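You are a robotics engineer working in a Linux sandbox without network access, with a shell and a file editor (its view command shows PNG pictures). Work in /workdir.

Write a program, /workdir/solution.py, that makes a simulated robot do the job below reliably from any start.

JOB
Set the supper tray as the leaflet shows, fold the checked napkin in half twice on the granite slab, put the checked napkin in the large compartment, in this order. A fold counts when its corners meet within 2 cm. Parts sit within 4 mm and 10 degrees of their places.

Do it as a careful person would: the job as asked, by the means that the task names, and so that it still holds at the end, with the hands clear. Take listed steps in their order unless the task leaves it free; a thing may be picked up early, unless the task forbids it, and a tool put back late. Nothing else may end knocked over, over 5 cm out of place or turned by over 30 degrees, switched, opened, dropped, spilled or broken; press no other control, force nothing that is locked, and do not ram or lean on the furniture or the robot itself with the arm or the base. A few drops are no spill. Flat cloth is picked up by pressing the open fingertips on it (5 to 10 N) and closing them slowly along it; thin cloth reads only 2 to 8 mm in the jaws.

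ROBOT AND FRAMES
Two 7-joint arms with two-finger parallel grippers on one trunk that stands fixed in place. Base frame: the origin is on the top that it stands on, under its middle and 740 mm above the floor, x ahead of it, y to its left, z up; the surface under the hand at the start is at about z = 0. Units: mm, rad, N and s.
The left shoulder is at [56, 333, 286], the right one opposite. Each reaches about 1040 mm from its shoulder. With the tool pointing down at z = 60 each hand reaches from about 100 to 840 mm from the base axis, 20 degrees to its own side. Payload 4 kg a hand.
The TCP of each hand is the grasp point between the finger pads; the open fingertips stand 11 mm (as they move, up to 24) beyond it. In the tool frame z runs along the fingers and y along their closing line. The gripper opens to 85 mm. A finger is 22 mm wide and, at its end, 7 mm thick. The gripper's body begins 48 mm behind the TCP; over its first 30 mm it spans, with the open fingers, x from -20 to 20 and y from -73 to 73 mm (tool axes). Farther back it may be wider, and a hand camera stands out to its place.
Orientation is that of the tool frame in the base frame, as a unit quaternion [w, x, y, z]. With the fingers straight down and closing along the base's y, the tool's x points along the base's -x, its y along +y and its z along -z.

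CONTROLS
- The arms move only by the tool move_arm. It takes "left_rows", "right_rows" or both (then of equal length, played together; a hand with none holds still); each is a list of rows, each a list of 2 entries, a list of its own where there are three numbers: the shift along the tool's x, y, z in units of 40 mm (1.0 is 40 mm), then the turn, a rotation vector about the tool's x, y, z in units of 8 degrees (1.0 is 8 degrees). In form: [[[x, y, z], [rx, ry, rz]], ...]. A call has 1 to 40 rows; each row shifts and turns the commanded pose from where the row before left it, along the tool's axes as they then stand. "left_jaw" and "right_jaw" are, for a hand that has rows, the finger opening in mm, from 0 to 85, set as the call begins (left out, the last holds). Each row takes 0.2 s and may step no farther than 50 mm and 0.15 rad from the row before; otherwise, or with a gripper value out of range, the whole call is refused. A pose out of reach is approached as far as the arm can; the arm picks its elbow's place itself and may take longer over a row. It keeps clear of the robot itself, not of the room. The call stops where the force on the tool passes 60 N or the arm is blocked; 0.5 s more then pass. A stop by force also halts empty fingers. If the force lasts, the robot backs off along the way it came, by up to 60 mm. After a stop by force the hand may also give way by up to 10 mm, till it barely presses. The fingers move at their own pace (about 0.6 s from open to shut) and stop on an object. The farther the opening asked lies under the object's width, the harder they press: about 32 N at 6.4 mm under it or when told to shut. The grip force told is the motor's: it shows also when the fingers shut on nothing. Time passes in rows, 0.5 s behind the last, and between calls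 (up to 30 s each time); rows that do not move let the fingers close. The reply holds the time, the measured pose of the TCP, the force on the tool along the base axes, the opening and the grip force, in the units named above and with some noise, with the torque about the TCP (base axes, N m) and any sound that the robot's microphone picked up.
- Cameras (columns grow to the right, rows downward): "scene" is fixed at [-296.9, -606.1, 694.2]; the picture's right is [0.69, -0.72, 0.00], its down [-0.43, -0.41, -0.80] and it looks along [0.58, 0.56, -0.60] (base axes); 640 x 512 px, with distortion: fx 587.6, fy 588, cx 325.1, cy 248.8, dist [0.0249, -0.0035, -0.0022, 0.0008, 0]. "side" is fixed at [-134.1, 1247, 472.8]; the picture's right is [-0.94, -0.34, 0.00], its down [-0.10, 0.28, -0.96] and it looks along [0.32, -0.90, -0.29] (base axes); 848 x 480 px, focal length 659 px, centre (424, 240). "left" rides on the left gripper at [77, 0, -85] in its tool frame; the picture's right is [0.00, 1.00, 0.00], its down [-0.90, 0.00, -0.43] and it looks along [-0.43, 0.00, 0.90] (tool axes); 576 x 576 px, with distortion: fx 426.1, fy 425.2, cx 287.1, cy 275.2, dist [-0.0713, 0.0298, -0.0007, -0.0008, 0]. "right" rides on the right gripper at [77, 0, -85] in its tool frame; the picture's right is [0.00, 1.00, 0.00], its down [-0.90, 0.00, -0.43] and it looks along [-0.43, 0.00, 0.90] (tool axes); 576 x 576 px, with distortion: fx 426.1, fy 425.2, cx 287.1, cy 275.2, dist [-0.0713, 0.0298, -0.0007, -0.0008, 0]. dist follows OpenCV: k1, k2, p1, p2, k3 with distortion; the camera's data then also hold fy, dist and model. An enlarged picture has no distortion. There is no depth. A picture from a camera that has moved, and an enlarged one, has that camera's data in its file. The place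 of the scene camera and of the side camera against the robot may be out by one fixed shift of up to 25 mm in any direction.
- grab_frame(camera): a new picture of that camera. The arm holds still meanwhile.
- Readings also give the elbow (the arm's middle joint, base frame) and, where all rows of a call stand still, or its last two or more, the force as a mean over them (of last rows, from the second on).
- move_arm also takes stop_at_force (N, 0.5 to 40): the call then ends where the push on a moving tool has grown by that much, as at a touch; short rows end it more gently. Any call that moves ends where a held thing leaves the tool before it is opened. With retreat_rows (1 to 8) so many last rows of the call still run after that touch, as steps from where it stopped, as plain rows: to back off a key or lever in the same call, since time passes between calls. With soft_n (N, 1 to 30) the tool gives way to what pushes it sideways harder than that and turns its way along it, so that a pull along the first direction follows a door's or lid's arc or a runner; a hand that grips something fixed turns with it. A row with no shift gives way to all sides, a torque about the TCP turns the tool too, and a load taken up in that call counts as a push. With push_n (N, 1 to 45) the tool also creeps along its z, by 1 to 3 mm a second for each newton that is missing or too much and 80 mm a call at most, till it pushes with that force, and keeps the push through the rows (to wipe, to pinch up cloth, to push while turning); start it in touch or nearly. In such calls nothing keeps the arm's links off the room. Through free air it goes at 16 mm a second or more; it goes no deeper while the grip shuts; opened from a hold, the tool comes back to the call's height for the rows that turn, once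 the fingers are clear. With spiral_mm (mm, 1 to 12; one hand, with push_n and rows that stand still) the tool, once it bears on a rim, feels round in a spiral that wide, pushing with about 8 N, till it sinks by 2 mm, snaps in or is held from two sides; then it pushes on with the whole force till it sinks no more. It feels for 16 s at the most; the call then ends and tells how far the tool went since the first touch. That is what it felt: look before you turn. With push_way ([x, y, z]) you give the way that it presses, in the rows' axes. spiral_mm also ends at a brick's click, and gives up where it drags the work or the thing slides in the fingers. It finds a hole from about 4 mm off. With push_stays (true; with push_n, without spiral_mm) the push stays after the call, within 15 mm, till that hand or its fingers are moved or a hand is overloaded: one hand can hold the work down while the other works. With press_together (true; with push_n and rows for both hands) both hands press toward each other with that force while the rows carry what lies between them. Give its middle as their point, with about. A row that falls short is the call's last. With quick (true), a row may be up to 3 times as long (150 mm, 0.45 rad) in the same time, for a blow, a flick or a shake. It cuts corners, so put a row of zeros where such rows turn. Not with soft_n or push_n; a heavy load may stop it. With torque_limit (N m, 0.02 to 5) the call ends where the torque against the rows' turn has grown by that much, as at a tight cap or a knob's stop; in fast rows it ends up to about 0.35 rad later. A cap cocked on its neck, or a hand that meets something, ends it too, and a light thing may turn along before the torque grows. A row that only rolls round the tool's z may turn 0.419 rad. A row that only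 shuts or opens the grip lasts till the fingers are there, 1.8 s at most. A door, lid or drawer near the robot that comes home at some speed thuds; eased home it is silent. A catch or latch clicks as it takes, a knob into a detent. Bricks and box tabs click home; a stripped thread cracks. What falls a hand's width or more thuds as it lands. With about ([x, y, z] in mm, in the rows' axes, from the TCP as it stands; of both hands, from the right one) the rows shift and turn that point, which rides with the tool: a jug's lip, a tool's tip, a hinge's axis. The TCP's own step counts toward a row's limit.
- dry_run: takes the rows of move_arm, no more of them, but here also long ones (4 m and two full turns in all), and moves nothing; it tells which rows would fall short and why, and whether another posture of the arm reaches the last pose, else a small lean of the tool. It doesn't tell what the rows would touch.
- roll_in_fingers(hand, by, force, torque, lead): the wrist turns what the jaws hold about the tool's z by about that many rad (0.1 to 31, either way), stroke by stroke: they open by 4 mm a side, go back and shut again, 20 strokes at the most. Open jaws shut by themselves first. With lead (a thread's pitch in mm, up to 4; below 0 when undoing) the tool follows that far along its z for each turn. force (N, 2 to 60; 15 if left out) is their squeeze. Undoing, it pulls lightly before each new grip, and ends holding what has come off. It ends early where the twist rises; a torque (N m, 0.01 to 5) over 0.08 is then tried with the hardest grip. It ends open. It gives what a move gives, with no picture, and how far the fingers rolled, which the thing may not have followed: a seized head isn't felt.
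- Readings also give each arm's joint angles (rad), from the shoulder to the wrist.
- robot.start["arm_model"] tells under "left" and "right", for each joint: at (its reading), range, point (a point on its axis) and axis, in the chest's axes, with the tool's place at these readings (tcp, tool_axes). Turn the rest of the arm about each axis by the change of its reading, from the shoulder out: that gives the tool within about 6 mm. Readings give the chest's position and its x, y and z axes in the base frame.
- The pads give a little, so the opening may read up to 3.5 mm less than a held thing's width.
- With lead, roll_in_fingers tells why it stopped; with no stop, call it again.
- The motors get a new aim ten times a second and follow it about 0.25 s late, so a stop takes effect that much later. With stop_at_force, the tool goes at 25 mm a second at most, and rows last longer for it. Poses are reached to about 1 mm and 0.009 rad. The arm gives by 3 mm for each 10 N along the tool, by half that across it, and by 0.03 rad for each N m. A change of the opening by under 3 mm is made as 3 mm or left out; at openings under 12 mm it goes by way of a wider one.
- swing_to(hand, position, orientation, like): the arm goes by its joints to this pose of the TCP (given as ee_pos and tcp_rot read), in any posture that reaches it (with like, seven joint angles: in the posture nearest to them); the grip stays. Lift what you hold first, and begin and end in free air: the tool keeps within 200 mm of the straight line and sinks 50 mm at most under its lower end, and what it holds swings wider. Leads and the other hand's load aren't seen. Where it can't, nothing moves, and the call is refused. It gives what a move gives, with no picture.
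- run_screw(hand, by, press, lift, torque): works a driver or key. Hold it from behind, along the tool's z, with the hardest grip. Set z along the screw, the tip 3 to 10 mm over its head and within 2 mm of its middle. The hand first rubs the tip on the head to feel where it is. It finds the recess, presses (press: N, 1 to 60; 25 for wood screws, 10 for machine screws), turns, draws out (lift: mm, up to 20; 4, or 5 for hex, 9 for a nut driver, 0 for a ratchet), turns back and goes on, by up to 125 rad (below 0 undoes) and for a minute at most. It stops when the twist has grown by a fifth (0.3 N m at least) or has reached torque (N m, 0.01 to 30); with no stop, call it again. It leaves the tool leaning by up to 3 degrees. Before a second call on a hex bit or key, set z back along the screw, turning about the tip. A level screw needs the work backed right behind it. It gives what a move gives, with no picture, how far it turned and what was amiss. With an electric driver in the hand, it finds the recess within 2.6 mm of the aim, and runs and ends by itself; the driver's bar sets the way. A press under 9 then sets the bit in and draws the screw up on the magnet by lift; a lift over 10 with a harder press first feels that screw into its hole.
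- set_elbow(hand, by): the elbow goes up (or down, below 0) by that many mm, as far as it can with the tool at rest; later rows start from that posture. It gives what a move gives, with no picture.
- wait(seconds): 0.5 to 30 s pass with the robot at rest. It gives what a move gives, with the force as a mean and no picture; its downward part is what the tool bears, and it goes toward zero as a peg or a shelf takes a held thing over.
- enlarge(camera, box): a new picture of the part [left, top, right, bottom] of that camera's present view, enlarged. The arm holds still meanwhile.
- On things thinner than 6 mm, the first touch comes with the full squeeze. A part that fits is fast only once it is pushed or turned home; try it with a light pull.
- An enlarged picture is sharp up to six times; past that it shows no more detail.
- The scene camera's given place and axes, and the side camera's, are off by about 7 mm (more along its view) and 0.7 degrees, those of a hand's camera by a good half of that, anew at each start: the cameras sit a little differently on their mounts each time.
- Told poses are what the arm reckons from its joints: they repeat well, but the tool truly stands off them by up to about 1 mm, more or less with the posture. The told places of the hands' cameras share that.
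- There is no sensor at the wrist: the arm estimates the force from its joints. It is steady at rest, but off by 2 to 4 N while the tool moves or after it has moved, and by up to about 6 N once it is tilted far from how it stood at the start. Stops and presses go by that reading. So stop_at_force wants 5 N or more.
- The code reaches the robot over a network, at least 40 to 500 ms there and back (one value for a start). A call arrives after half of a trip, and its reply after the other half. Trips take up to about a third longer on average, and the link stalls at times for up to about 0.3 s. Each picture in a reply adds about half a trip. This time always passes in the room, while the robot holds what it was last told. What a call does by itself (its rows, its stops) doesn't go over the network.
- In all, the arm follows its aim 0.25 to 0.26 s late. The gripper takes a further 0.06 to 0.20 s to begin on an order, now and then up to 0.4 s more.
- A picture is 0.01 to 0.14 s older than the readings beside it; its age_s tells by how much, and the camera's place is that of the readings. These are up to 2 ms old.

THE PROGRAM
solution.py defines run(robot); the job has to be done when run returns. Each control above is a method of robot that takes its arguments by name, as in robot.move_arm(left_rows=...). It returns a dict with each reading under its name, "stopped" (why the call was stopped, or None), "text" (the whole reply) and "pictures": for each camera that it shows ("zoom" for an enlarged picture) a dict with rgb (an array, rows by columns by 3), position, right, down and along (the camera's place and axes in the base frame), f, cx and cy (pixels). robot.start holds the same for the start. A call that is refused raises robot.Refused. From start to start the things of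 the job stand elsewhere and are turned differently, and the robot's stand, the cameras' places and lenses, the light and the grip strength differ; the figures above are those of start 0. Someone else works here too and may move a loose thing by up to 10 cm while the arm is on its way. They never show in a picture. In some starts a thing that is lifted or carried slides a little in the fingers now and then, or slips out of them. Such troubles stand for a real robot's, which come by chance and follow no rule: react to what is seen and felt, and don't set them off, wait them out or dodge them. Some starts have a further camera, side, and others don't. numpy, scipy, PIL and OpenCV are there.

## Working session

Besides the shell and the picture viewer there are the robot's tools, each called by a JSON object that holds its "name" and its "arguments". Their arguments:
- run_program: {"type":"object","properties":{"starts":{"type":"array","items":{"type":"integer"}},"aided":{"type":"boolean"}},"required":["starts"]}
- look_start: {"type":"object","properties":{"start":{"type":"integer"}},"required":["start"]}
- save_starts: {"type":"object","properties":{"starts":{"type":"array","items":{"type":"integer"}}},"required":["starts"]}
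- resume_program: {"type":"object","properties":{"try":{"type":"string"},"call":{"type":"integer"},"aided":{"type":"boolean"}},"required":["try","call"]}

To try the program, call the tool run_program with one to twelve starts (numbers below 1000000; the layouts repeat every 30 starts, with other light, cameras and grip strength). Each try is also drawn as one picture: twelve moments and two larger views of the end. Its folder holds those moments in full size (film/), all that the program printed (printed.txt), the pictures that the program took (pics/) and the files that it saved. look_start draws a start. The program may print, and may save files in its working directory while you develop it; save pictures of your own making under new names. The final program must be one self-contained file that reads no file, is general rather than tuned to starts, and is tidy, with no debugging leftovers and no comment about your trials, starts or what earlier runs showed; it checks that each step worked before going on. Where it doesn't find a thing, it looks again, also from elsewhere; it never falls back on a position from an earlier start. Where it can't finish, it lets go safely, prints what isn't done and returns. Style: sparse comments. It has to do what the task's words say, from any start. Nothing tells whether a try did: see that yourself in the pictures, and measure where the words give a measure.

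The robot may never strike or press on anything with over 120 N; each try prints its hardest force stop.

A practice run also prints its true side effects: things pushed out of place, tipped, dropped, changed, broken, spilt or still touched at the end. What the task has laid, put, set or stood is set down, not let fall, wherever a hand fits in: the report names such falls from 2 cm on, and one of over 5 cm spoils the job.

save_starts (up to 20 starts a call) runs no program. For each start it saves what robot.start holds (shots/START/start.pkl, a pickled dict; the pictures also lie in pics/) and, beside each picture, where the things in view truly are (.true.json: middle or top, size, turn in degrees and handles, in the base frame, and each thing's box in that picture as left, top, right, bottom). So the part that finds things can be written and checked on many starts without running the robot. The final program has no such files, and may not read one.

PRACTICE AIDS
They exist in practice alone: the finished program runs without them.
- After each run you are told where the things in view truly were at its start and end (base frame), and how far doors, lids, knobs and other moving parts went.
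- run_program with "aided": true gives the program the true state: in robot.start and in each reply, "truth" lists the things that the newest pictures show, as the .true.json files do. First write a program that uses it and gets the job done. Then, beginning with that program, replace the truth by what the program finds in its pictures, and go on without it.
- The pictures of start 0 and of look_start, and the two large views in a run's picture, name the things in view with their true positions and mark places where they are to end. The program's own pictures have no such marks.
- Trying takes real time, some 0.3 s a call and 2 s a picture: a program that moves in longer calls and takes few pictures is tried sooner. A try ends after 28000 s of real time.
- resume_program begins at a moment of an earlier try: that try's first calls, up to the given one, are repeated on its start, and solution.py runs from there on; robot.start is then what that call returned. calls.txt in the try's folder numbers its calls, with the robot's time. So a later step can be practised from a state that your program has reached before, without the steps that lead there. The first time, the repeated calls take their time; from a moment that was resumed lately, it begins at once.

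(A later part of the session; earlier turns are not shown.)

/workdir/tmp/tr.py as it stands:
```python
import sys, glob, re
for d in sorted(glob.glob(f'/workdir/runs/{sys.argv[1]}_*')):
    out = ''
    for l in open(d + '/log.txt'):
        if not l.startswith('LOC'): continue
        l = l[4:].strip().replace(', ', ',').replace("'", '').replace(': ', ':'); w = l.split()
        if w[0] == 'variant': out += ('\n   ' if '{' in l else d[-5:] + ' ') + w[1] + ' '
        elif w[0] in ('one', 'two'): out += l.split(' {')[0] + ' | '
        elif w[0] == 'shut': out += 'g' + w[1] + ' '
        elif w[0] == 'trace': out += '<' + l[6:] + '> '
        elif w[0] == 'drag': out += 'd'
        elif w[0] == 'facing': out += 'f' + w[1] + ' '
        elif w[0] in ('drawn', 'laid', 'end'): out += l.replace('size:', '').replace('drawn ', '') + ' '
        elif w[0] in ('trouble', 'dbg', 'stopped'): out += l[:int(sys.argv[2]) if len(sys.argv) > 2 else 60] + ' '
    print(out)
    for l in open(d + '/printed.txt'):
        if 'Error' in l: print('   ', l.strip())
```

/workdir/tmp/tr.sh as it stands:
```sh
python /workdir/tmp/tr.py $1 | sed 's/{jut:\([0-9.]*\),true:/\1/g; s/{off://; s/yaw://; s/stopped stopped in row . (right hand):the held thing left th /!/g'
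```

{"name": "run_program", "arguments": {"starts": [16920,16952,16988,17021,17053,17089,17121,17137,17183,17205,17240,17267], "aided": true}}

```text
start 16920: the program ran to its end; ended at 182 s after 79 calls; force stops 0; side effects: none; picture: runs/067_start16920/film.png
truly, at the start (base frame, mm): soup cup middle [277.0, 378.0, 34.0], turned -109.0 degrees; soup cup cover middle [344.0, 318.0, 17.0], turned -93.0 degrees; salt pot middle [447.0, 454.0, 27.0], turned 125.0 degrees; pepper pot middle [530.0, 531.0, 27.0], turned -140.0 degrees; relish dish middle [460.0, 334.0, 16.0], turned -91.0 degrees; beech soup spoon middle [193.0, 418.0, 7.0], turned -59.0 degrees; checked napkin middle [371.0, -241.0, 8.0], its own corners [[209.0, -69.0, 9.0], [202.0, -392.0, 9.0], [525.0, -406.0, 9.0], [532.0, -82.0, 9.0]], 100% lying open; granite slab top [371.0, -240.0, 8.0], turned -91.0 degrees; large compartment top [301.0, 161.0, 6.0], turned -91.0 degrees; leaflet middle [646.0, 176.0, 133.0], turned -91.0 degrees; empanada middle [422.0, 624.0, 23.0], turned -88.0 degrees; supper tray middle [357.0, 130.0, 9.0], turned -91.0 degrees; empanada middle [340.0, 626.0, 23.0], turned -97.0 degrees; walnut board middle [340.0, 626.0, 6.0], turned -91.0 degrees
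truly, at the end (base frame, mm): soup cup middle [277.0, 378.0, 34.0], turned -109.0 degrees; soup cup cover middle [344.0, 318.0, 17.0], turned -93.0 degrees; salt pot middle [447.0, 454.0, 27.0], turned 125.0 degrees; pepper pot middle [530.0, 531.0, 27.0], turned -140.0 degrees; relish dish middle [460.0, 334.0, 16.0], turned -91.0 degrees; beech soup spoon middle [193.0, 418.0, 7.0], turned -59.0 degrees; checked napkin middle [295.0, 165.0, 10.0], its own corners [[374.0, 84.0, 9.0], [369.0, 84.0, 8.0], [367.0, 84.0, 8.0], [366.0, 92.0, 7.0]], 28% lying open; granite slab top [371.0, -240.0, 8.0], turned -91.0 degrees; large compartment top [301.0, 161.0, 6.0], turned -91.0 degrees; supper tray middle [357.0, 130.0, 9.0], turned -91.0 degrees; leaflet middle [646.0, 176.0, 133.0], turned -91.0 degrees

start 16952: the program ran to its end; ended at 213 s after 90 calls; force stops 0; side effects: none; picture: runs/067_start16952/film.png
truly, at the start (base frame, mm): soup cup middle [270.0, 428.0, 34.0], turned -118.0 degrees; soup cup cover middle [388.0, 401.0, 17.0], turned -88.0 degrees; salt pot middle [488.0, 572.0, 27.0], turned 119.0 degrees; pepper pot middle [584.0, 579.0, 27.0], turned -162.0 degrees; relish dish middle [500.0, 486.0, 16.0], turned -52.0 degrees; beech soup spoon middle [170.0, 454.0, 7.0], turned -52.0 degrees; checked napkin middle [371.0, -170.0, 8.0], its own corners [[209.0, 2.0, 9.0], [202.0, -322.0, 9.0], [525.0, -335.0, 9.0], [532.0, -12.0, 9.0]], 100% lying open; granite slab top [371.0, -169.0, 8.0], turned -91.0 degrees; large compartment top [301.0, 232.0, 6.0], turned -91.0 degrees; supper tray middle [357.0, 201.0, 9.0], turned -91.0 degrees; leaflet middle [646.0, 247.0, 133.0], turned -91.0 degrees; empanada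 middle [422.0, 695.0, 23.0], turned -88.0 degrees; empanada middle [340.0, 696.0, 23.0], turned -97.0 degrees; walnut board middle [340.0, 696.0, 6.0], turned -91.0 degrees; empanada middle [258.0, 698.0, 23.0], turned -86.0 degrees
truly, at the end (base frame, mm): soup cup middle [270.0, 428.0, 34.0], turned -118.0 degrees; soup cup cover middle [388.0, 401.0, 17.0], turned -88.0 degrees; salt pot middle [488.0, 572.0, 27.0], turned 119.0 degrees; pepper pot middle [584.0, 579.0, 27.0], turned -162.0 degrees; relish dish middle [500.0, 486.0, 16.0], turned -52.0 degrees; beech soup spoon middle [170.0, 454.0, 7.0], turned -52.0 degrees; checked napkin middle [296.0, 235.0, 10.0], its own corners [[377.0, 157.0, 10.0], [368.0, 155.0, 9.0], [370.0, 155.0, 8.0], [368.0, 160.0, 7.0]], 27% lying open; granite slab top [371.0, -169.0, 8.0], turned -91.0 degrees; large compartment top [301.0, 232.0, 6.0], turned -91.0 degrees; supper tray middle [357.0, 201.0, 9.0], turned -91.0 degrees; leaflet middle [646.0, 247.0, 133.0], turned -91.0 degrees; empanada middle [258.0, 698.0, 23.0], turned -86.0 degrees

start 16988: the program ran to its end; ended at 213 s after 81 calls; force stops 0; side effects: none; picture: runs/067_start16988/film.png
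truly, at the start (base frame, mm): soup cup middle [174.0, 412.0, 34.0], turned -91.0 degrees; soup cup cover middle [348.0, 394.0, 17.0], turned -99.0 degrees; salt pot middle [452.0, 499.0, 27.0], turned -144.0 degrees; pepper pot middle [536.0, 554.0, 27.0], turned -92.0 degrees; relish dish middle [460.0, 404.0, 16.0], turned -91.0 degrees; beech soup spoon middle [333.0, 525.0, 7.0], turned -67.0 degrees; checked napkin middle [371.0, -170.0, 8.0], its own corners [[209.0, 2.0, 9.0], [202.0, -322.0, 9.0], [525.0, -335.0, 9.0], [532.0, -12.0, 9.0]], 100% lying open; granite slab top [371.0, -169.0, 8.0], turned -91.0 degrees; large compartment top [301.0, 232.0, 6.0], turned -91.0 degrees; leaflet middle [646.0, 247.0, 133.0], turned -91.0 degrees; supper tray middle [357.0, 201.0, 9.0], turned -91.0 degrees; empanada middle [422.0, 695.0, 23.0], turned -88.0 degrees; empanada middle [340.0, 696.0, 23.0], turned -97.0 degrees; walnut board middle [340.0, 696.0, 6.0], turned -91.0 degrees; empanada middle [258.0, 698.0, 23.0], turned -86.0 degrees
truly, at the end (base frame, mm): soup cup middle [174.0, 412.0, 34.0], turned -91.0 degrees; soup cup cover middle [348.0, 394.0, 17.0], turned -99.0 degrees; salt pot middle [452.0, 499.0, 27.0], turned -144.0 degrees; pepper pot middle [536.0, 554.0, 27.0], turned -92.0 degrees; relish dish middle [460.0, 404.0, 16.0], turned -91.0 degrees; beech soup spoon middle [333.0, 525.0, 7.0], turned -67.0 degrees; checked napkin middle [294.0, 235.0, 10.0], its own corners [[373.0, 157.0, 11.0], [365.0, 156.0, 9.0], [368.0, 156.0, 8.0], [367.0, 161.0, 7.0]], 27% lying open; granite slab top [371.0, -169.0, 8.0], turned -91.0 degrees; large compartment top [301.0, 232.0, 6.0], turned -91.0 degrees; supper tray middle [357.0,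 201.0, 9.0], turned -91.0 degrees; leaflet middle [646.0, 247.0, 133.0], turned -91.0 degrees; empanada middle [258.0, 698.0, 23.0], turned -86.0 degrees

start 17021: the program ran to its end; ended at 196 s after 79 calls; force stops 0; side effects: none; picture: runs/067_start17021/film.png
truly, at the start (base frame, mm): soup cup middle [253.0, 339.0, 34.0], turned -119.0 degrees; soup cup cover middle [339.0, 319.0, 17.0], turned -109.0 degrees; salt pot middle [505.0, 434.0, 27.0], turned -8.0 degrees; pepper pot middle [489.0, 507.0, 27.0], turned -145.0 degrees; relish dish middle [418.0, 375.0, 16.0], turned -66.0 degrees; beech soup spoon middle [153.0, 444.0, 7.0], turned -118.0 degrees; checked napkin middle [371.0, -241.0, 8.0], its own corners [[209.0, -69.0, 9.0], [202.0, -392.0, 9.0], [525.0, -406.0, 9.0], [532.0, -82.0, 9.0]], 100% lying open; granite slab top [371.0, -240.0, 8.0], turned -91.0 degrees; large compartment top [301.0, 161.0, 6.0], turned -91.0 degrees; leaflet middle [646.0, 176.0, 133.0], turned -91.0 degrees; empanada middle [422.0, 624.0, 23.0], turned -88.0 degrees; empanada middle [340.0, 626.0, 23.0], turned -97.0 degrees; walnut board middle [340.0, 626.0, 6.0], turned -91.0 degrees; supper tray middle [357.0, 130.0, 9.0], turned -91.0 degrees; empanada middle [258.0, 627.0, 23.0], turned -86.0 degrees
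truly, at the end (base frame, mm): soup cup middle [253.0, 339.0, 34.0], turned -119.0 degrees; soup cup cover middle [339.0, 319.0, 17.0], turned -109.0 degrees; salt pot middle [505.0, 434.0, 27.0], turned -8.0 degrees; pepper pot middle [489.0, 507.0, 27.0], turned -145.0 degrees; relish dish middle [418.0, 375.0, 16.0], turned -66.0 degrees; beech soup spoon middle [153.0, 444.0, 7.0], turned -118.0 degrees; checked napkin middle [296.0, 166.0, 9.0], its own corners [[375.0, 88.0, 9.0], [369.0, 87.0, 9.0], [372.0, 87.0, 8.0], [370.0, 92.0, 7.0]], 27% lying open; granite slab top [371.0, -240.0, 8.0], turned -91.0 degrees; large compartment top [301.0, 161.0, 6.0], turned -91.0 degrees; supper tray middle [357.0, 130.0, 9.0], turned -91.0 degrees; leaflet middle [646.0, 176.0, 133.0], turned -91.0 degrees

start 17053: the program ran to its end; ended at 205 s after 81 calls; force stops 0; side effects: none; picture: runs/067_start17053/film.png
truly, at the start (base frame, mm): soup cup middle [270.0, 349.0, 34.0], turned -82.0 degrees; soup cup cover middle [416.0, 380.0, 17.0], turned -92.0 degrees; salt pot middle [472.0, 497.0, 27.0], turned 49.0 degrees; pepper pot middle [510.0, 434.0, 27.0], turned -59.0 degrees; relish dish middle [536.0, 542.0, 16.0], turned -54.0 degrees; beech soup spoon middle [328.0, 483.0, 7.0], turned -88.0 degrees; checked napkin middle [407.0, -205.0, 8.0], its own corners [[244.0, -33.0, 9.0], [237.0, -357.0, 9.0], [560.0, -370.0, 9.0], [567.0, -47.0, 9.0]], 100% lying open; granite slab top [406.0, -205.0, 8.0], turned -91.0 degrees; large compartment top [336.0, 197.0, 6.0], turned -91.0 degrees; supper tray middle [392.0, 166.0, 9.0], turned -91.0 degrees; leaflet middle [682.0, 233.0, 133.0], turned -91.0 degrees; empanada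 middle [457.0, 660.0, 23.0], turned -88.0 degrees; empanada middle [375.0, 661.0, 23.0], turned -97.0 degrees; walnut board middle [375.0, 661.0, 6.0], turned -91.0 degrees; empanada middle [293.0, 662.0, 23.0], turned -86.0 degrees
truly, at the end (base frame, mm): soup cup middle [270.0, 349.0, 34.0], turned -82.0 degrees; soup cup cover middle [416.0, 380.0, 17.0], turned -92.0 degrees; salt pot middle [472.0, 497.0, 27.0], turned 49.0 degrees; pepper pot middle [510.0, 434.0, 27.0], turned -59.0 degrees; relish dish middle [536.0, 542.0, 16.0], turned -54.0 degrees; beech soup spoon middle [328.0, 483.0, 7.0], turned -88.0 degrees; checked napkin middle [331.0, 204.0, 9.0], its own corners [[407.0, 122.0, 9.0], [406.0, 128.0, 8.0], [402.0, 123.0, 7.0], [409.0, 133.0, 7.0]], 27% lying open; granite slab top [406.0, -205.0, 8.0], turned -91.0 degrees; large compartment top [336.0, 197.0, 6.0], turned -91.0 degrees; supper tray middle [392.0, 166.0, 9.0], turned -91.0 degrees; leaflet middle [682.0, 233.0, 133.0], turned -91.0 degrees

start 17089: the program ran to its end; ended at 272 s after 119 calls; force stops 0; side effects: none; picture: runs/067_start17089/film.png
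truly, at the start (base frame, mm): soup cup middle [265.0, 306.0, 34.0], turned -99.0 degrees; soup cup cover middle [392.0, 340.0, 17.0], turned -91.0 degrees; salt pot middle [441.0, 474.0, 27.0], turned -101.0 degrees; pepper pot middle [472.0, 413.0, 27.0], turned -62.0 degrees; relish dish middle [568.0, 502.0, 16.0], turned -129.0 degrees; beech soup spoon middle [224.0, 389.0, 7.0], turned -76.0 degrees; checked napkin middle [371.0, -241.0, 8.0], its own corners [[209.0, -69.0, 9.0], [202.0, -392.0, 9.0], [525.0, -406.0, 9.0], [532.0, -82.0, 9.0]], 100% lying open; granite slab top [371.0, -240.0, 8.0], turned -91.0 degrees; large compartment top [301.0, 161.0, 6.0], turned -91.0 degrees; leaflet middle [646.0, 176.0, 133.0], turned -92.0 degrees; supper tray middle [357.0, 130.0, 9.0], turned -91.0 degrees; empanada middle [422.0, 624.0, 23.0], turned -88.0 degrees; empanada middle [340.0, 626.0, 23.0], turned -97.0 degrees; walnut board middle [340.0, 626.0, 6.0], turned -91.0 degrees; empanada middle [258.0, 627.0, 23.0], turned -86.0 degrees
truly, at the end (base frame, mm): soup cup middle [265.0, 306.0, 34.0], turned -99.0 degrees; soup cup cover middle [392.0, 340.0, 17.0], turned -91.0 degrees; salt pot middle [441.0, 474.0, 27.0], turned -101.0 degrees; pepper pot middle [472.0, 413.0, 27.0], turned -62.0 degrees; relish dish middle [568.0, 502.0, 16.0], turned -129.0 degrees; beech soup spoon middle [224.0, 389.0, 7.0], turned -76.0 degrees; checked napkin middle [295.0, 166.0, 13.0], its own corners [[361.0, 89.0, 17.0], [363.0, 83.0, 8.0], [370.0, 90.0, 7.0], [359.0, 92.0, 7.0]], 26% lying open; granite slab top [371.0, -240.0, 8.0], turned -91.0 degrees; large compartment top [301.0, 161.0, 6.0], turned -91.0 degrees; supper tray middle [357.0,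 130.0, 9.0], turned -91.0 degrees; leaflet middle [646.0, 176.0, 133.0], turned -92.0 degrees

start 17121: the program ran to its end; ended at 187 s after 79 calls; force stops 0; side effects: none; picture: runs/067_start17121/film.png
truly, at the start (base frame, mm): soup cup middle [158.0, 250.0, 34.0], turned -109.0 degrees; soup cup cover middle [325.0, 347.0, 17.0], turned -109.0 degrees; salt pot middle [472.0, 477.0, 27.0], turned 56.0 degrees; pepper pot middle [553.0, 477.0, 27.0], turned -88.0 degrees; relish dish middle [489.0, 398.0, 16.0], turned 42.0 degrees; beech soup spoon middle [310.0, 445.0, 7.0], turned -118.0 degrees; checked napkin middle [371.0, -241.0, 8.0], its own corners [[209.0, -69.0, 9.0], [202.0, -392.0, 9.0], [525.0, -406.0, 9.0], [532.0, -82.0, 9.0]], 100% lying open; granite slab top [371.0, -240.0, 8.0], turned -91.0 degrees; large compartment top [301.0, 161.0, 6.0], turned -91.0 degrees; leaflet middle [646.0, 176.0, 133.0], turned -91.0 degrees; empanada middle [422.0, 624.0, 23.0], turned -88.0 degrees; supper tray middle [357.0, 130.0, 9.0], turned -91.0 degrees; empanada middle [340.0, 626.0, 23.0], turned -97.0 degrees; walnut board middle [340.0, 626.0, 6.0], turned -91.0 degrees; empanada middle [258.0, 627.0, 23.0], turned -86.0 degrees
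truly, at the end (base frame, mm): soup cup middle [158.0, 250.0, 34.0], turned -109.0 degrees; soup cup cover middle [325.0, 347.0, 17.0], turned -109.0 degrees; salt pot middle [472.0, 477.0, 27.0], turned 56.0 degrees; pepper pot middle [553.0, 477.0, 27.0], turned -88.0 degrees; relish dish middle [489.0, 398.0, 16.0], turned 42.0 degrees; beech soup spoon middle [310.0, 445.0, 7.0], turned -118.0 degrees; checked napkin middle [299.0, 165.0, 10.0], its own corners [[375.0, 84.0, 9.0], [373.0, 86.0, 8.0], [376.0, 89.0, 8.0], [372.0, 93.0, 7.0]], 27% lying open; granite slab top [371.0, -240.0, 8.0], turned -91.0 degrees; large compartment top [301.0, 161.0, 6.0], turned -91.0 degrees; supper tray middle [357.0, 130.0, 9.0], turned -91.0 degrees; leaflet middle [646.0, 176.0, 133.0], turned -91.0 degrees

start 17137: the program ran to its end; ended at 230 s after 92 calls; force stops 0; side effects: none; picture: runs/067_start17137/film.png
truly, at the start (base frame, mm): soup cup middle [195.0, 393.0, 34.0], turned -91.0 degrees; soup cup cover middle [359.0, 448.0, 17.0], turned -61.0 degrees; salt pot middle [471.0, 526.0, 27.0], turned -104.0 degrees; pepper pot middle [545.0, 609.0, 27.0], turned -119.0 degrees; relish dish middle [511.0, 457.0, 16.0], turned -95.0 degrees; beech soup spoon middle [264.0, 553.0, 7.0], turned -97.0 degrees; checked napkin middle [407.0, -135.0, 8.0], its own corners [[244.0, 37.0, 9.0], [237.0, -286.0, 9.0], [560.0, -300.0, 9.0], [567.0, 24.0, 9.0]], 100% lying open; granite slab top [406.0, -134.0, 8.0], turned -91.0 degrees; large compartment top [336.0, 267.0, 6.0], turned -91.0 degrees; supper tray middle [392.0, 236.0, 9.0], turned -91.0 degrees; empanada middle [457.0, 730.0, 23.0], turned -88.0 degrees; empanada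 middle [375.0, 732.0, 23.0], turned -97.0 degrees; walnut board middle [375.0, 732.0, 6.0], turned -91.0 degrees; empanada middle [293.0, 733.0, 23.0], turned -86.0 degrees; leaflet middle [682.0, 282.0, 133.0], turned -91.0 degrees
truly, at the end (base frame, mm): soup cup middle [195.0, 393.0, 34.0], turned -91.0 degrees; soup cup cover middle [359.0, 448.0, 17.0], turned -61.0 degrees; salt pot middle [471.0, 526.0, 27.0], turned -104.0 degrees; pepper pot middle [545.0, 609.0, 27.0], turned -119.0 degrees; relish dish middle [511.0, 457.0, 16.0], turned -95.0 degrees; beech soup spoon middle [264.0, 553.0, 7.0], turned -97.0 degrees; checked napkin middle [336.0, 273.0, 10.0], its own corners [[413.0, 192.0, 9.0], [408.0, 194.0, 8.0], [404.0, 188.0, 8.0], [402.0, 194.0, 7.0]], 28% lying open; granite slab top [406.0, -134.0, 8.0], turned -91.0 degrees; large compartment top [336.0, 267.0, 6.0], turned -91.0 degrees; supper tray middle [392.0, 236.0, 9.0], turned -91.0 degrees; leaflet middle [682.0, 282.0, 133.0], turned -91.0 degrees

start 17183: the program ran to its end; ended at 239 s after 100 calls; force stops 0; side effects: none; picture: runs/067_start17183/film.png
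truly, at the start (base frame, mm): soup cup middle [100.0, 68.0, 34.0], turned -82.0 degrees; soup cup cover middle [263.0, 34.0, 17.0], turned -61.0 degrees; salt pot middle [514.0, 137.0, 27.0], turned 87.0 degrees; pepper pot middle [450.0, 173.0, 27.0], turned 61.0 degrees; relish dish middle [419.0, 83.0, 16.0], turned -73.0 degrees; beech soup spoon middle [273.0, 144.0, 7.0], turned -67.0 degrees; checked napkin middle [371.0, -524.0, 8.0], its own corners [[209.0, -352.0, 9.0], [202.0, -675.0, 9.0], [525.0, -689.0, 9.0], [532.0, -365.0, 9.0]], 100% lying open; granite slab top [371.0, -523.0, 8.0], turned -91.0 degrees; large compartment top [301.0, -122.0, 6.0], turned -91.0 degrees; leaflet middle [646.0, -107.0, 133.0], turned -91.0 degrees; supper tray middle [357.0, -152.0, 9.0], turned -91.0 degrees
truly, at the end (base frame, mm): soup cup middle [100.0, 68.0, 34.0], turned -82.0 degrees; soup cup cover middle [263.0, 34.0, 17.0], turned -61.0 degrees; salt pot middle [514.0, 137.0, 27.0], turned 87.0 degrees; pepper pot middle [450.0, 173.0, 27.0], turned 61.0 degrees; relish dish middle [419.0, 83.0, 16.0], turned -73.0 degrees; beech soup spoon middle [273.0, 144.0, 7.0], turned -67.0 degrees; checked napkin middle [300.0, -118.0, 10.0], its own corners [[382.0, -193.0, 10.0], [373.0, -195.0, 8.0], [373.0, -196.0, 7.0], [377.0, -190.0, 7.0]], 27% lying open; granite slab top [371.0, -523.0, 8.0], turned -91.0 degrees; large compartment top [301.0, -122.0, 6.0], turned -91.0 degrees; supper tray middle [357.0, -152.0, 9.0], turned -91.0 degrees; leaflet middle [646.0, -107.0, 133.0], turned -91.0 degrees
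truly, parts that move: white pizza box left back ear turns from 90 (shut) to 0 (open) degrees: 0 at the start, 0 to 0 on the way, 0 at the end; white pizza box left side turns from 90 (shut) to 0 (open) degrees: 0 at the start, 0 to 0 on the way, 0 at the end; white pizza box back wall turns from 90 (shut) to 0 (open) degrees: -0 at the start, -0 to -0 on the way, -0 at the end; white pizza box left lid wing turns from 90 (shut) to 0 (open) degrees: 0 at the start, 0 to 0 on the way, 0 at the end; white pizza box lid turns from 90 (shut) to 0 (open) degrees: 0 at the start, 0 to 0 on the way, 0 at the end; white pizza box left front ear turns from 90 (shut) to 0 (open) degrees: -0 at the start, -0 to -0 on the way, -0 at the end

start 17205: the program ran to its end; ended at 194 s after 82 calls; force stops 0; side effects: none; picture: runs/067_start17205/film.png
truly, at the start (base frame, mm): soup cup middle [212.0, 354.0, 34.0], turned -113.0 degrees; soup cup cover middle [351.0, 317.0, 17.0], turned -88.0 degrees; salt pot middle [479.0, 436.0, 27.0], turned 11.0 degrees; pepper pot middle [508.0, 508.0, 27.0], turned -35.0 degrees; relish dish middle [418.0, 386.0, 16.0], turned -73.0 degrees; beech soup spoon middle [293.0, 458.0, 7.0], turned -82.0 degrees; checked napkin middle [371.0, -241.0, 8.0], its own corners [[209.0, -69.0, 9.0], [202.0, -392.0, 9.0], [525.0, -406.0, 9.0], [532.0, -82.0, 9.0]], 100% lying open; granite slab top [371.0, -240.0, 8.0], turned -91.0 degrees; large compartment top [301.0, 161.0, 6.0], turned -91.0 degrees; leaflet middle [646.0, 176.0, 133.0], turned -91.0 degrees; supper tray middle [357.0, 130.0, 9.0], turned -91.0 degrees; empanada middle [422.0, 624.0, 23.0], turned -88.0 degrees
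truly, at the end (base frame, mm): soup cup middle [212.0, 354.0, 34.0], turned -113.0 degrees; soup cup cover middle [351.0, 317.0, 17.0], turned -88.0 degrees; salt pot middle [479.0, 436.0, 27.0], turned 11.0 degrees; pepper pot middle [508.0, 508.0, 27.0], turned -35.0 degrees; relish dish middle [418.0, 386.0, 16.0], turned -73.0 degrees; beech soup spoon middle [293.0, 458.0, 7.0], turned -82.0 degrees; checked napkin middle [299.0, 168.0, 11.0], its own corners [[371.0, 87.0, 9.0], [371.0, 88.0, 8.0], [375.0, 89.0, 7.0], [366.0, 93.0, 7.0]], 27% lying open; granite slab top [371.0, -240.0, 8.0], turned -91.0 degrees; large compartment top [301.0, 161.0, 6.0], turned -91.0 degrees; supper tray middle [357.0, 130.0, 9.0], turned -91.0 degrees; leaflet middle [646.0, 176.0, 133.0], turned -91.0 degrees
truly, parts that move: white pizza box left front ear turns from 90 (shut) to 0 (open) degrees: -0 at the start, -0 to -0 on the way, -0 at the end

start 17240: the program ran to its end; ended at 199 s after 81 calls; force stops 0; side effects: none; picture: runs/067_start17240/film.png
truly, at the start (base frame, mm): soup cup middle [174.0, 371.0, 34.0], turned -120.0 degrees; soup cup cover middle [350.0, 382.0, 17.0], turned -114.0 degrees; salt pot middle [532.0, 478.0, 27.0], turned -162.0 degrees; pepper pot middle [555.0, 573.0, 27.0], turned -180.0 degrees; relish dish middle [481.0, 415.0, 16.0], turned -60.0 degrees; beech soup spoon middle [251.0, 483.0, 7.0], turned -98.0 degrees; checked napkin middle [407.0, -205.0, 8.0], its own corners [[244.0, -33.0, 9.0], [237.0, -357.0, 9.0], [560.0, -370.0, 9.0], [567.0, -47.0, 9.0]], 100% lying open; granite slab top [406.0, -205.0, 8.0], turned -91.0 degrees; large compartment top [336.0, 197.0, 6.0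], turned -91.0 degrees; empanada middle [457.0, 660.0, 23.0], turned -88.0 degrees; empanada middle [375.0, 661.0, 23.0], turned -97.0 degrees; walnut board middle [375.0, 661.0, 6.0], turned -91.0 degrees; empanada middle [293.0, 662.0, 23.0], turned -86.0 degrees; leaflet middle [682.0, 211.0, 133.0], turned -91.0 degrees; supper tray middle [392.0, 166.0, 9.0], turned -91.0 degrees; white pizza box inner wall middle [387.0, 799.0, 2.0], turned to 0.0 degrees (shut 90.0, open 0.0)
truly, at the end (base frame, mm): soup cup middle [174.0, 371.0, 34.0], turned -120.0 degrees; soup cup cover middle [350.0, 382.0, 17.0], turned -114.0 degrees; salt pot middle [532.0, 478.0, 27.0], turned -162.0 degrees; pepper pot middle [555.0, 573.0, 27.0], turned -180.0 degrees; relish dish middle [481.0, 415.0, 16.0], turned -60.0 degrees; beech soup spoon middle [251.0, 483.0, 7.0], turned -98.0 degrees; checked napkin middle [332.0, 201.0, 9.0], its own corners [[412.0, 122.0, 9.0], [407.0, 123.0, 8.0], [404.0, 120.0, 8.0], [402.0, 125.0, 7.0]], 27% lying open; granite slab top [406.0, -205.0, 8.0], turned -91.0 degrees; large compartment top [336.0, 197.0, 6.0], turned -91.0 degrees; supper tray middle [392.0, 166.0, 9.0], turned -91.0 degrees; leaflet middle [682.0, 211.0, 133.0], turned -91.0 degrees
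truly, parts that move: white pizza box inner wall turns from 90 (shut) to 0 (open) degrees: 0 at the start, 0 to 0 on the way, 0 at the end

start 17267: the program ran to its end; ended at 195 s after 81 calls; force stops 0; side effects: none; picture: runs/067_start17267/film.png
truly, at the start (base frame, mm): soup cup middle [207.0, 451.0, 34.0], turned -71.0 degrees; soup cup cover middle [358.0, 411.0, 17.0], turned -105.0 degrees; salt pot middle [522.0, 486.0, 27.0], turned -59.0 degrees; pepper pot middle [457.0, 512.0, 27.0], turned 115.0 degrees; relish dish middle [511.0, 577.0, 16.0], turned -92.0 degrees; beech soup spoon middle [325.0, 449.0, 7.0], turned -61.0 degrees; checked napkin middle [371.0, -170.0, 8.0], its own corners [[209.0, 2.0, 9.0], [202.0, -322.0, 9.0], [525.0, -335.0, 9.0], [532.0, -12.0, 9.0]], 100% lying open; granite slab top [371.0, -169.0, 8.0], turned -91.0 degrees; large compartment top [301.0, 232.0, 6.0], turned -91.0 degrees; supper tray middle [357.0, 201.0, 9.0], turned -91.0 degrees; empanada middle [422.0, 695.0, 23.0], turned -88.0 degrees; empanada middle [340.0, 696.0, 23.0], turned -97.0 degrees; walnut board middle [340.0, 696.0, 6.0], turned -91.0 degrees; leaflet middle [646.0, 247.0, 133.0], turned -91.0 degrees; empanada middle [258.0, 698.0, 23.0], turned -86.0 degrees; white pizza box inner wall middle [352.0, 834.0, 2.0], turned to 0.0 degrees (shut 90.0, open 0.0)
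truly, at the end (base frame, mm): soup cup middle [207.0, 451.0, 34.0], turned -71.0 degrees; soup cup cover middle [358.0, 411.0, 17.0], turned -105.0 degrees; salt pot middle [522.0, 486.0, 27.0], turned -59.0 degrees; pepper pot middle [457.0, 512.0, 27.0], turned 115.0 degrees; relish dish middle [511.0, 577.0, 16.0], turned -92.0 degrees; beech soup spoon middle [325.0, 449.0, 7.0], turned -61.0 degrees; checked napkin middle [298.0, 240.0, 10.0], its own corners [[374.0, 159.0, 9.0], [369.0, 162.0, 9.0], [367.0, 154.0, 8.0], [366.0, 159.0, 7.0]], 27% lying open; granite slab top [371.0, -169.0, 8.0], turned -91.0 degrees; large compartment top [301.0, 232.0, 6.0], turned -91.0 degrees; supper tray middle [357.0, 201.0, 9.0], turned -91.0 degrees; leaflet middle [646.0, 247.0, 133.0], turned -91.0 degrees; empanada middle [258.0, 698.0, 23.0], turned -86.0 degrees
truly, parts that move: white pizza box inner wall turns from 90 (shut) to 0 (open) degrees: 0 at the start, 0 to 0 on the way, 0 at the end
```

```bash
cd /workdir; bash tmp/tr.sh 067 | cut -c1-240; python tmp/tagm.py 067 6 280 end
```

```text
16920 0 g1.6 one [-1,8] [3,6] t26 | g2.0 two [-2,3] [-1,3] [-8,5] sp 9 t33 | f-91 g3.2 end [0,-5] [0,-7] [8,-8] sp 11 t28 [-7,2],ext:89,[159,160]} 
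16952 2 g1.5 one [-4,5] [1,4] t26 | g2.1 two [2,6] [3,2] [-3,2] sp 6 t31 | f-91 g2.7 end [-2,-9] [-2,-7] [3,-9] sp 9 t29 [-6,3],ext:91,[160,160]} 
16988 8 g1.5 one [-4,6] [1,4] t26 | g1.9 two [3,7] [1,2] [-5,2] sp 9 t32 | f-91 g2.7 end [-1,-8] [-1,-5] [4,-6] sp 8 t28 [-6,2],ext:91,[158,160]} 
17021 11 g1.6 one [-2,6] [2,5] t26 | g2.0 two [1,5] [2,1] [-5,1] sp 7 t30 | f-91 g2.8 end [-1,-6] [-1,-3] [4,-5] sp 6 t28 [-6,2],ext:90,[159,161]} 
17053 13 g1.6 one [-1,10] [-6,10] t25 | g1.9 two [-6,1] [1,2] [-9,-6] sp 13 t30 | f-91 g2.9 end [6,-1] [1,-5] [11,2] sp 12 t30 [-5,5],ext:90,[159,157]} 
17089 19 g1.6 one [0,3] [10,1] t26 | !!g2.4 two [12,3] [4,-13] [0,-3] sp 18 t34 | f-91 g3.1 end [-6,2] [1,9] [3,-2] sp 11 t50 [-6,3],ext:95,FLAP:1,[159,162]} 
17121 21 g1.4 one [0,6] [4,5] t26 | g2.2 two [2,1] [-3,-5] [-9,-1] sp 11 t32 | f-91 g2.9 end [2,-2] [5,1] [9,-3] sp 9 t23 [-2,2],ext:98,[159,161]} 
17137 7 g1.5 one [-4,4] [5,2] t26 | g2.0 two [-2,5] [7,5] [1,7] sp 9 t28 | f-90 g2.8 end [2,-5] [-4,-9] [2,-11] sp 11 t28 [0,5],ext:92,[159,160]} 
17183 23 g1.7 one [-6,7] [-3,6] t25 | g1.9 two [3,9] [3,7] [-4,3] sp 9 t34 | f-91 g2.9 end [-2,-9] [-3,-9] [3,-5] sp 9 t37 [-1,3],ext:89,[158,158]} 
17205 15 g1.7 one [1,5] [9,4] t26 | g2.0 two [1,0] [1,-5] [-4,3] sp 9 t32 | f-91 g2.9 end [1,0] [2,4] [6,-5] sp 10 t41 [-2,6],ext:96,FLAP:1,[159,160]} 
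17240 20 g1.7 one [-2,5] [5,4] t26 | g2.0 two [-1,5] [5,4] [-1,6] sp 6 t29 | f-91 g3.1 end [1,-5] [-2,-8] [3,-10] sp 10 t25 [-4,3],ext:88,[158,160]} 
17267 17 g1.5 one [-3,4] [5,3] t26 | g2.0 two [-2,5] [7,5] [1,7] sp 9 t28 | f-91 g2.8 end [3,-5] [-5,-7] [0,-8] sp 9 t27 [-3,7],ext:91,[160,161]} 
```

View /workdir/tmp/m1.png

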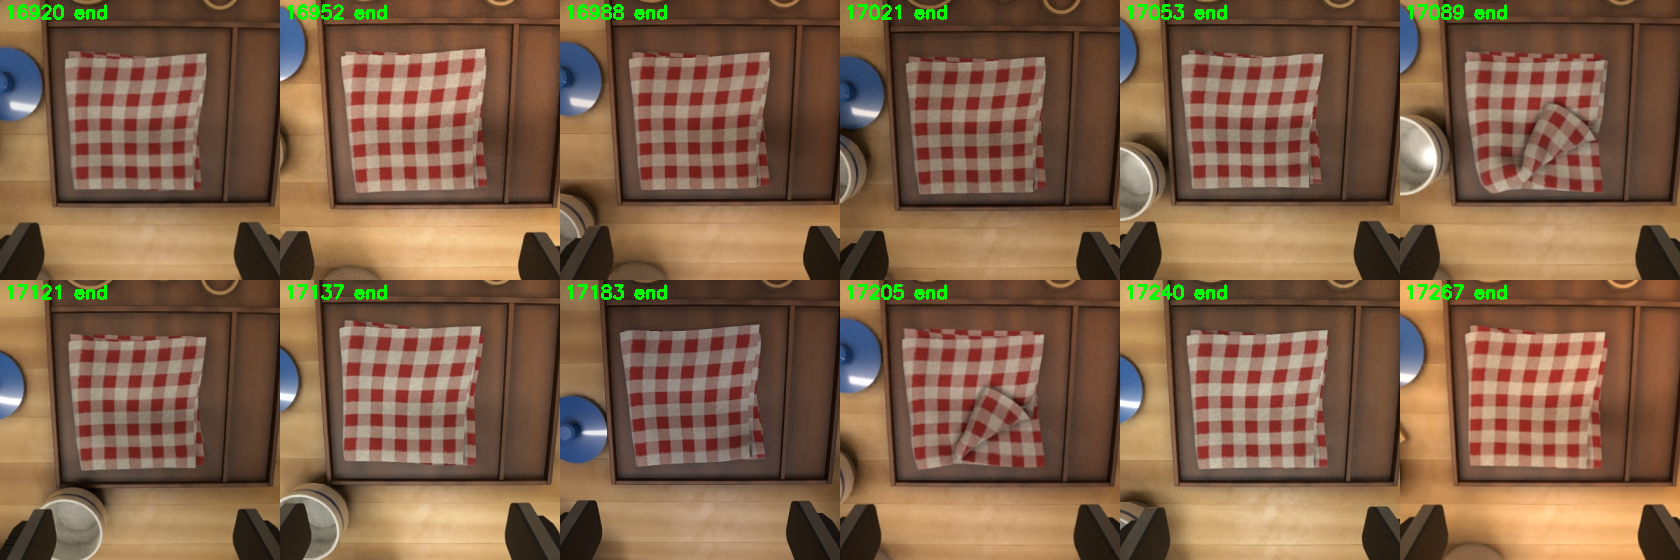

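```bash
cd /workdir && cat dev/g_napkin.py
```

```text
def tips_at(point, facing, flip, tilt=0.0):
    """Shut fingertips at a point, closing along `facing`; with a tilt the wrist goes ahead that way."""
    r = turn(way(facing + 90), tilt) @ tool(facing + flip)
    return point - TIP * r[:, 2], r


def scoop(foot, inward, jut=10, flip=90, jaw=24, deep=4):
    """The way of a finger that slips under the jutting cloth and lifts it off the slab."""
    r = tips_at(foot, heading(inward), flip, -42)[1]
    cos, sin, _ = way(42)
    low, to_tcp = 7 * sin + 0.5, jaw / 2 * (cos * inward + sin * UP) - reach_of_tips(jaw) * r[:, 2]
    marks = (-jut - 9, 60), (-jut - 9, low), (-1, low), (0, low + 9.5), (deep, low + 9.5)
    return [(at(foot + far * inward, z) + to_tcp, r) for far, z in marks]


class Napkin:
    """Folds the napkin and lays it in the tray. Each time an edge is drawn over the same rim of the slab,
    so that a finger gets under all of its layers."""

    def __init__(self, table):
        self.table, self.room = table, table.room
        self.hand = self.view = self.outline = None
        self.rim = self.inward = self.aside = self.in_front = None
        self.level = CLOTH

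    @property
    def centre(self):
        return at(self.outline.centre, 0)

    def look(self, near, distance=470):
        self.table.use(self.hand)
        for turned, farther in ((0, 0), (45, 70), (0, 140)):
            with suppress(Trouble):
                yaws = self.room.tray[2] + turned + np.arange(0, 360, 90)
                self.view = self.hand.look_at(at(near, self.level), distance + farther, yaws)
                self.outline = see_napkin(self.view, at(near, self.level))
                if self.outline and self.outline.whole:
                    return
                near = self.outline.centre if self.outline else near
        raise Trouble("the napkin wasn't seen whole")

    def expect(self, *sides):
        """Checks the outline's size against these shares of the napkin's side."""
        size = np.sort(self.outline.size)
        if np.abs(size - NAPKIN * np.array(sides)).max() > 18:
            raise Trouble(f"the napkin doesn't lie as it should, it measures {size[0]:.0f} by {size[1]:.0f} mm")

    def corner(self, *ways):
        return at(max(self.outline.corners, key=lambda corner: corner @ sum(ways)), 0)

    def edge(self, near):
        return at(self.outline.edge(near, self.inward), 0)

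    def squared(self, direction):
        """The direction of the outline's sides that is nearest to this one."""
        return way(self.outline.yaw + 90 * np.round(wrap(heading(direction) - self.outline.yaw) / 90))

    def see_rim(self, reach):
        view = copy(self.view)
        view.free = view.free.copy()
        view.hide(self.outline.points)
        self.rim, self.inward = see_rim(view, self.rim, self.inward, reach) or (self.rim, self.inward)

    def survey(self):
        """Looks at the flat napkin and picks the rim: the outer one if the arm reaches it, else the front one."""
        self.hand = self.table.nearest(self.room.slab)[0]
        self.look(self.room.slab, 520)
        self.expect(1, 1)
        far, middle = (way(self.room.tray[2] + a) for a in (0, -90 if self.hand.side == "left" else 90))
        self.in_front = self.hand.chain.stretch(scoop(self.centre - SLAB * middle - 100 * far, middle)[1]) >= 0.6
        self.inward, self.aside = (far, middle) if self.in_front else (middle, far)
        self.rim = self.centre - SLAB * self.inward
        self.see_rim(32)

    def swivel(self, side, leeway):
        """Turns the cloth till that side of it faces the rim, and takes it to where the rim is reached best."""
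        inward, yaw, length = self.inward, self.outline.yaw, self.outline.size.max()

        def strain(spot):
            poses = (scoop(spot, inward)[1], tips_at(spot + 30 * inward, 0, 0),
                     tips_at(spot + 300 * inward, heading(inward), 0, 20))
            return max(map(self.hand.chain.stretch, poses)) + norm(spot - self.rim) / 1000

        goal = min((self.rim + by * self.aside for by in np.linspace(-leeway, leeway, 9)), key=strain)
        goal, spin = goal + (length / 2 + 15) * inward, wrap(heading(-inward) - heading(self.squared(side)))
        spins = [spin, spin - 360 * np.sign(spin)] if abs(spin) > 135 else [spin]
        self.hand.drag(at(self.centre, CLOTH), goal - self.centre, [way(yaw), way(yaw + 90)], spins)
        self.look(goal, 330 + length / 2.3)

    def draw_over(self, side, inset, want, press):
        """Draws the cloth till it juts over the rim `inset` from a corner; gives that spot of the rim and the jut."""
        for left in range(4, -1, -1):
            self.see_rim(6)
            inward = self.inward
            corner, other = self.corner(-inward, side), self.corner(-inward, -side)
            grip = self.edge(corner + inset * unit(other - corner))
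            jut, spin = (self.rim - grip) @ inward, wrap(heading(inward) - heading(self.squared(inward)))
            if abs(jut - want) < 2.2 and abs(spin) < 3.2 or not left:
                return grip + jut * inward, jut
            point = self.edge((corner + other) / 2) + press * inward
            shift = (self.rim - point - turn(UP, spin) @ (grip - point)) @ inward - want
            shift = (shift + np.sign(shift)) * inward
            self.hand.drag(at(point, CLOTH), shift, [np.cross(UP, inward)], [spin])
            self.look(self.centre + shift - 30 * inward, 520 if self.outline.size.min() > 0.7 * NAPKIN else 470)

    def carry(self, paths, side, inset, jut, press, jaw, gaps, step=25, spare=()):
        """Scoops up the edge and takes it along one of `paths`; the fingers' gap tells if all layers are in them."""
        hand = self.hand
        for tries, more in enumerate((0, 2, -2, 5, 0)):
            path = hand.reach(paths(*self.draw_over(side, inset, jut + more, press)), jaw, spare)
            hand.move(path[1:2], step=15, settle=1)
            hand.move(path[2:5], step=3)
            hand.stay(jaw=0)
            if gaps[0] < hand.gap < gaps[1] + (tries > 0):
                break
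            hand.stay(jaw=jaw)
            hand.move(path[3::-1], step=6)
            hand.drag(at(self.centre, CLOTH), 25 * self.inward, [np.cross(UP, self.inward)])
            self.look(self.centre, 520)
        else:
            raise Trouble("the napkin's edge couldn't be taken")
        stop = hand.move(path[5:], step=step)
        if stop and norm(hand.pose[0] - path[-1][0]) > 20:
            raise Trouble(f"the arm was stopped with the napkin: {stop}")
        hand.stay(jaw=22)
        p, r = hand.pose
        hand.move([(p + 8 * UP - 12 * r[:, 2], r), (p + 70 * UP - 25 * r[:, 2], r)], step=25)

    def fold_paths(self, side, foot, jut, slant, pivot, rise, short, drift):
        """Ways to turn the edge over. With a slant it is peeled off slantwise, so that its other corner comes along,
        and then swung square about a pivot on the crease. short and drift allow for the bend and for creep."""
        inward = self.inward
        start, target = self.corner(side, -inward), self.corner(side, inward)
        aside = unit(self.corner(-side, -inward) - start + self.corner(-side, inward) - target)
        sign = np.sign(np.cross(inward, aside)[2])
        ahead, slant = sign * np.cross(aside, UP), sign * slant
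        pivot = ((target + start - 2 * foot) @ ahead - short) / 2 * ahead + pivot * aside
        drift = ((target - start) @ aside + drift) * aside
        facing, skew = heading(ahead), wrap(heading(ahead) - heading(inward))
        normal = way(facing + slant)
        marks = [(28 * ahead, 0.6 * rise, 0.4 * slant, -22), (60 * way(facing + slant / 2), rise, 1.1 * slant, 5),
                 (pivot @ normal * normal, rise, 1.8 * slant, 30)]
        for done in np.linspace(0, 1, 7):
            normal = way(facing + slant * (1 - done))
            marks.append(((1.92 + 0.08 * done) * (pivot @ normal) * normal + done * drift, 15 if done else 25,
                          2 * (slant * (1 - done) + skew), min(38, 75 - 45 * done)))
        options = []
        for flip, lean in product((90, -90), (40, 34, 28, 22)):
            path, wanted = scoop(foot, inward, jut, flip), []
            for shift, height, yaw, tilt in marks:
                yaw += heading(inward)
                toward_leaflet = max(way(yaw - self.room.tray[2])[0], 0.1)
                wanted.append(tips_at(at(foot + shift, self.level + height), yaw, flip, min(tilt, lean / toward_leaflet)))
            wanted = subdivide(path[-1], wanted, 50, 0.25)
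            eased = [self.hand.chain.eased(pose) for pose in wanted]
            cost = (40 - lean) / 30 + max(norm((a[1] - b[1])[:, 2]) for a, b in zip(wanted, eased))
            options.append((cost, path + eased))
        return options

    def lay_paths(self, foot, jut):
        """Ways to let the folded napkin hang plumb from its loose edges and trail it into the compartment."""
        chain, inward, box, options = self.hand.chain, self.inward, self.room.on_tray(COMPARTMENT), []
        offset = 0.45 * (foot - self.centre) @ np.cross(UP, -inward)
        for facing, flip, lean in product(self.room.tray[2] + np.array([90, 0, -90]), (90, -90), (28, 18, 8)):
            end = box + (67 - jut) * way(facing) + offset * way(facing + 90)
            lift = [chain.eased(tips_at(at(foot + far * inward, z), heading(-inward), flip, tilt))
                    for far, z, tilt in ((46, 60, 22), (72, 95, 8), (115, 145, 0), (135, 190, 0), (135, 255, 0))]
            land = [chain.eased(tips_at(at(end - far * way(facing), z), facing, flip, min(tilt, lean)))
                    for far, z, tilt in ((185, 255, 0), (185, 190, 0), (140, 146, 0), (100, 108, 0), (63, 72, 3),
                                         (30, 40, 12), (9, 22, 22), (0, 14, 28))]
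            if min(norm((p - chain.base)[:2]) for p, _ in subdivide(lift[-1], land, 40)) > 190:
                path = scoop(foot, inward, jut, -flip, 40, 20) + lift + land
                options.append((abs(wrap(facing - heading(-inward))) / 400 + (28 - lean) / 60, path))
        return options

    def first_fold(self):
        self.survey()
        side, (short, drift) = -self.aside, (9, -1) if self.in_front else (3, -7)
        paths = partial(self.fold_paths, side, slant=32, pivot=77, rise=48, short=short, drift=drift)
        self.carry(paths, side, inset=45, jut=10.5, press=35, jaw=24, gaps=(1.1, 1.95))
        self.level = CLOTH + 2
        self.look(self.centre + 80 * self.inward)
        self.expect(0.5, 1)

    def second_fold(self):
        side, (short, drift) = -self.aside, (2, -1.5) if self.in_front else (15, 1.5)
        self.swivel(side, 60)
        paths = partial(self.fold_paths, side, slant=0, pivot=0, rise=52, short=short, drift=drift)
        self.carry(paths, side, inset=68, jut=10.5, press=48, jaw=24, gaps=(1.75, 2.5))
        self.look(self.centre + 80 * self.inward, 380)
        self.expect(0.5, 0.5)

    def put_away(self):
        self.table.find_tray(self.hand)
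        self.swivel(self.inward, 80)
        self.carry(self.lay_paths, self.aside, inset=68, jut=12.5, press=48, jaw=40, gaps=(2.45, 4.2), step=16,
                   spare=("tray",))
        box = self.room.on_tray(COMPARTMENT)
        self.look(box, 330)
        self.expect(0.5, 0.5)
        if np.abs((self.outline.corners - box) @ turn(UP, self.room.tray[2]))[:, :2].max() > 108:
            raise Trouble("the napkin doesn't lie wholly in the compartment")
```

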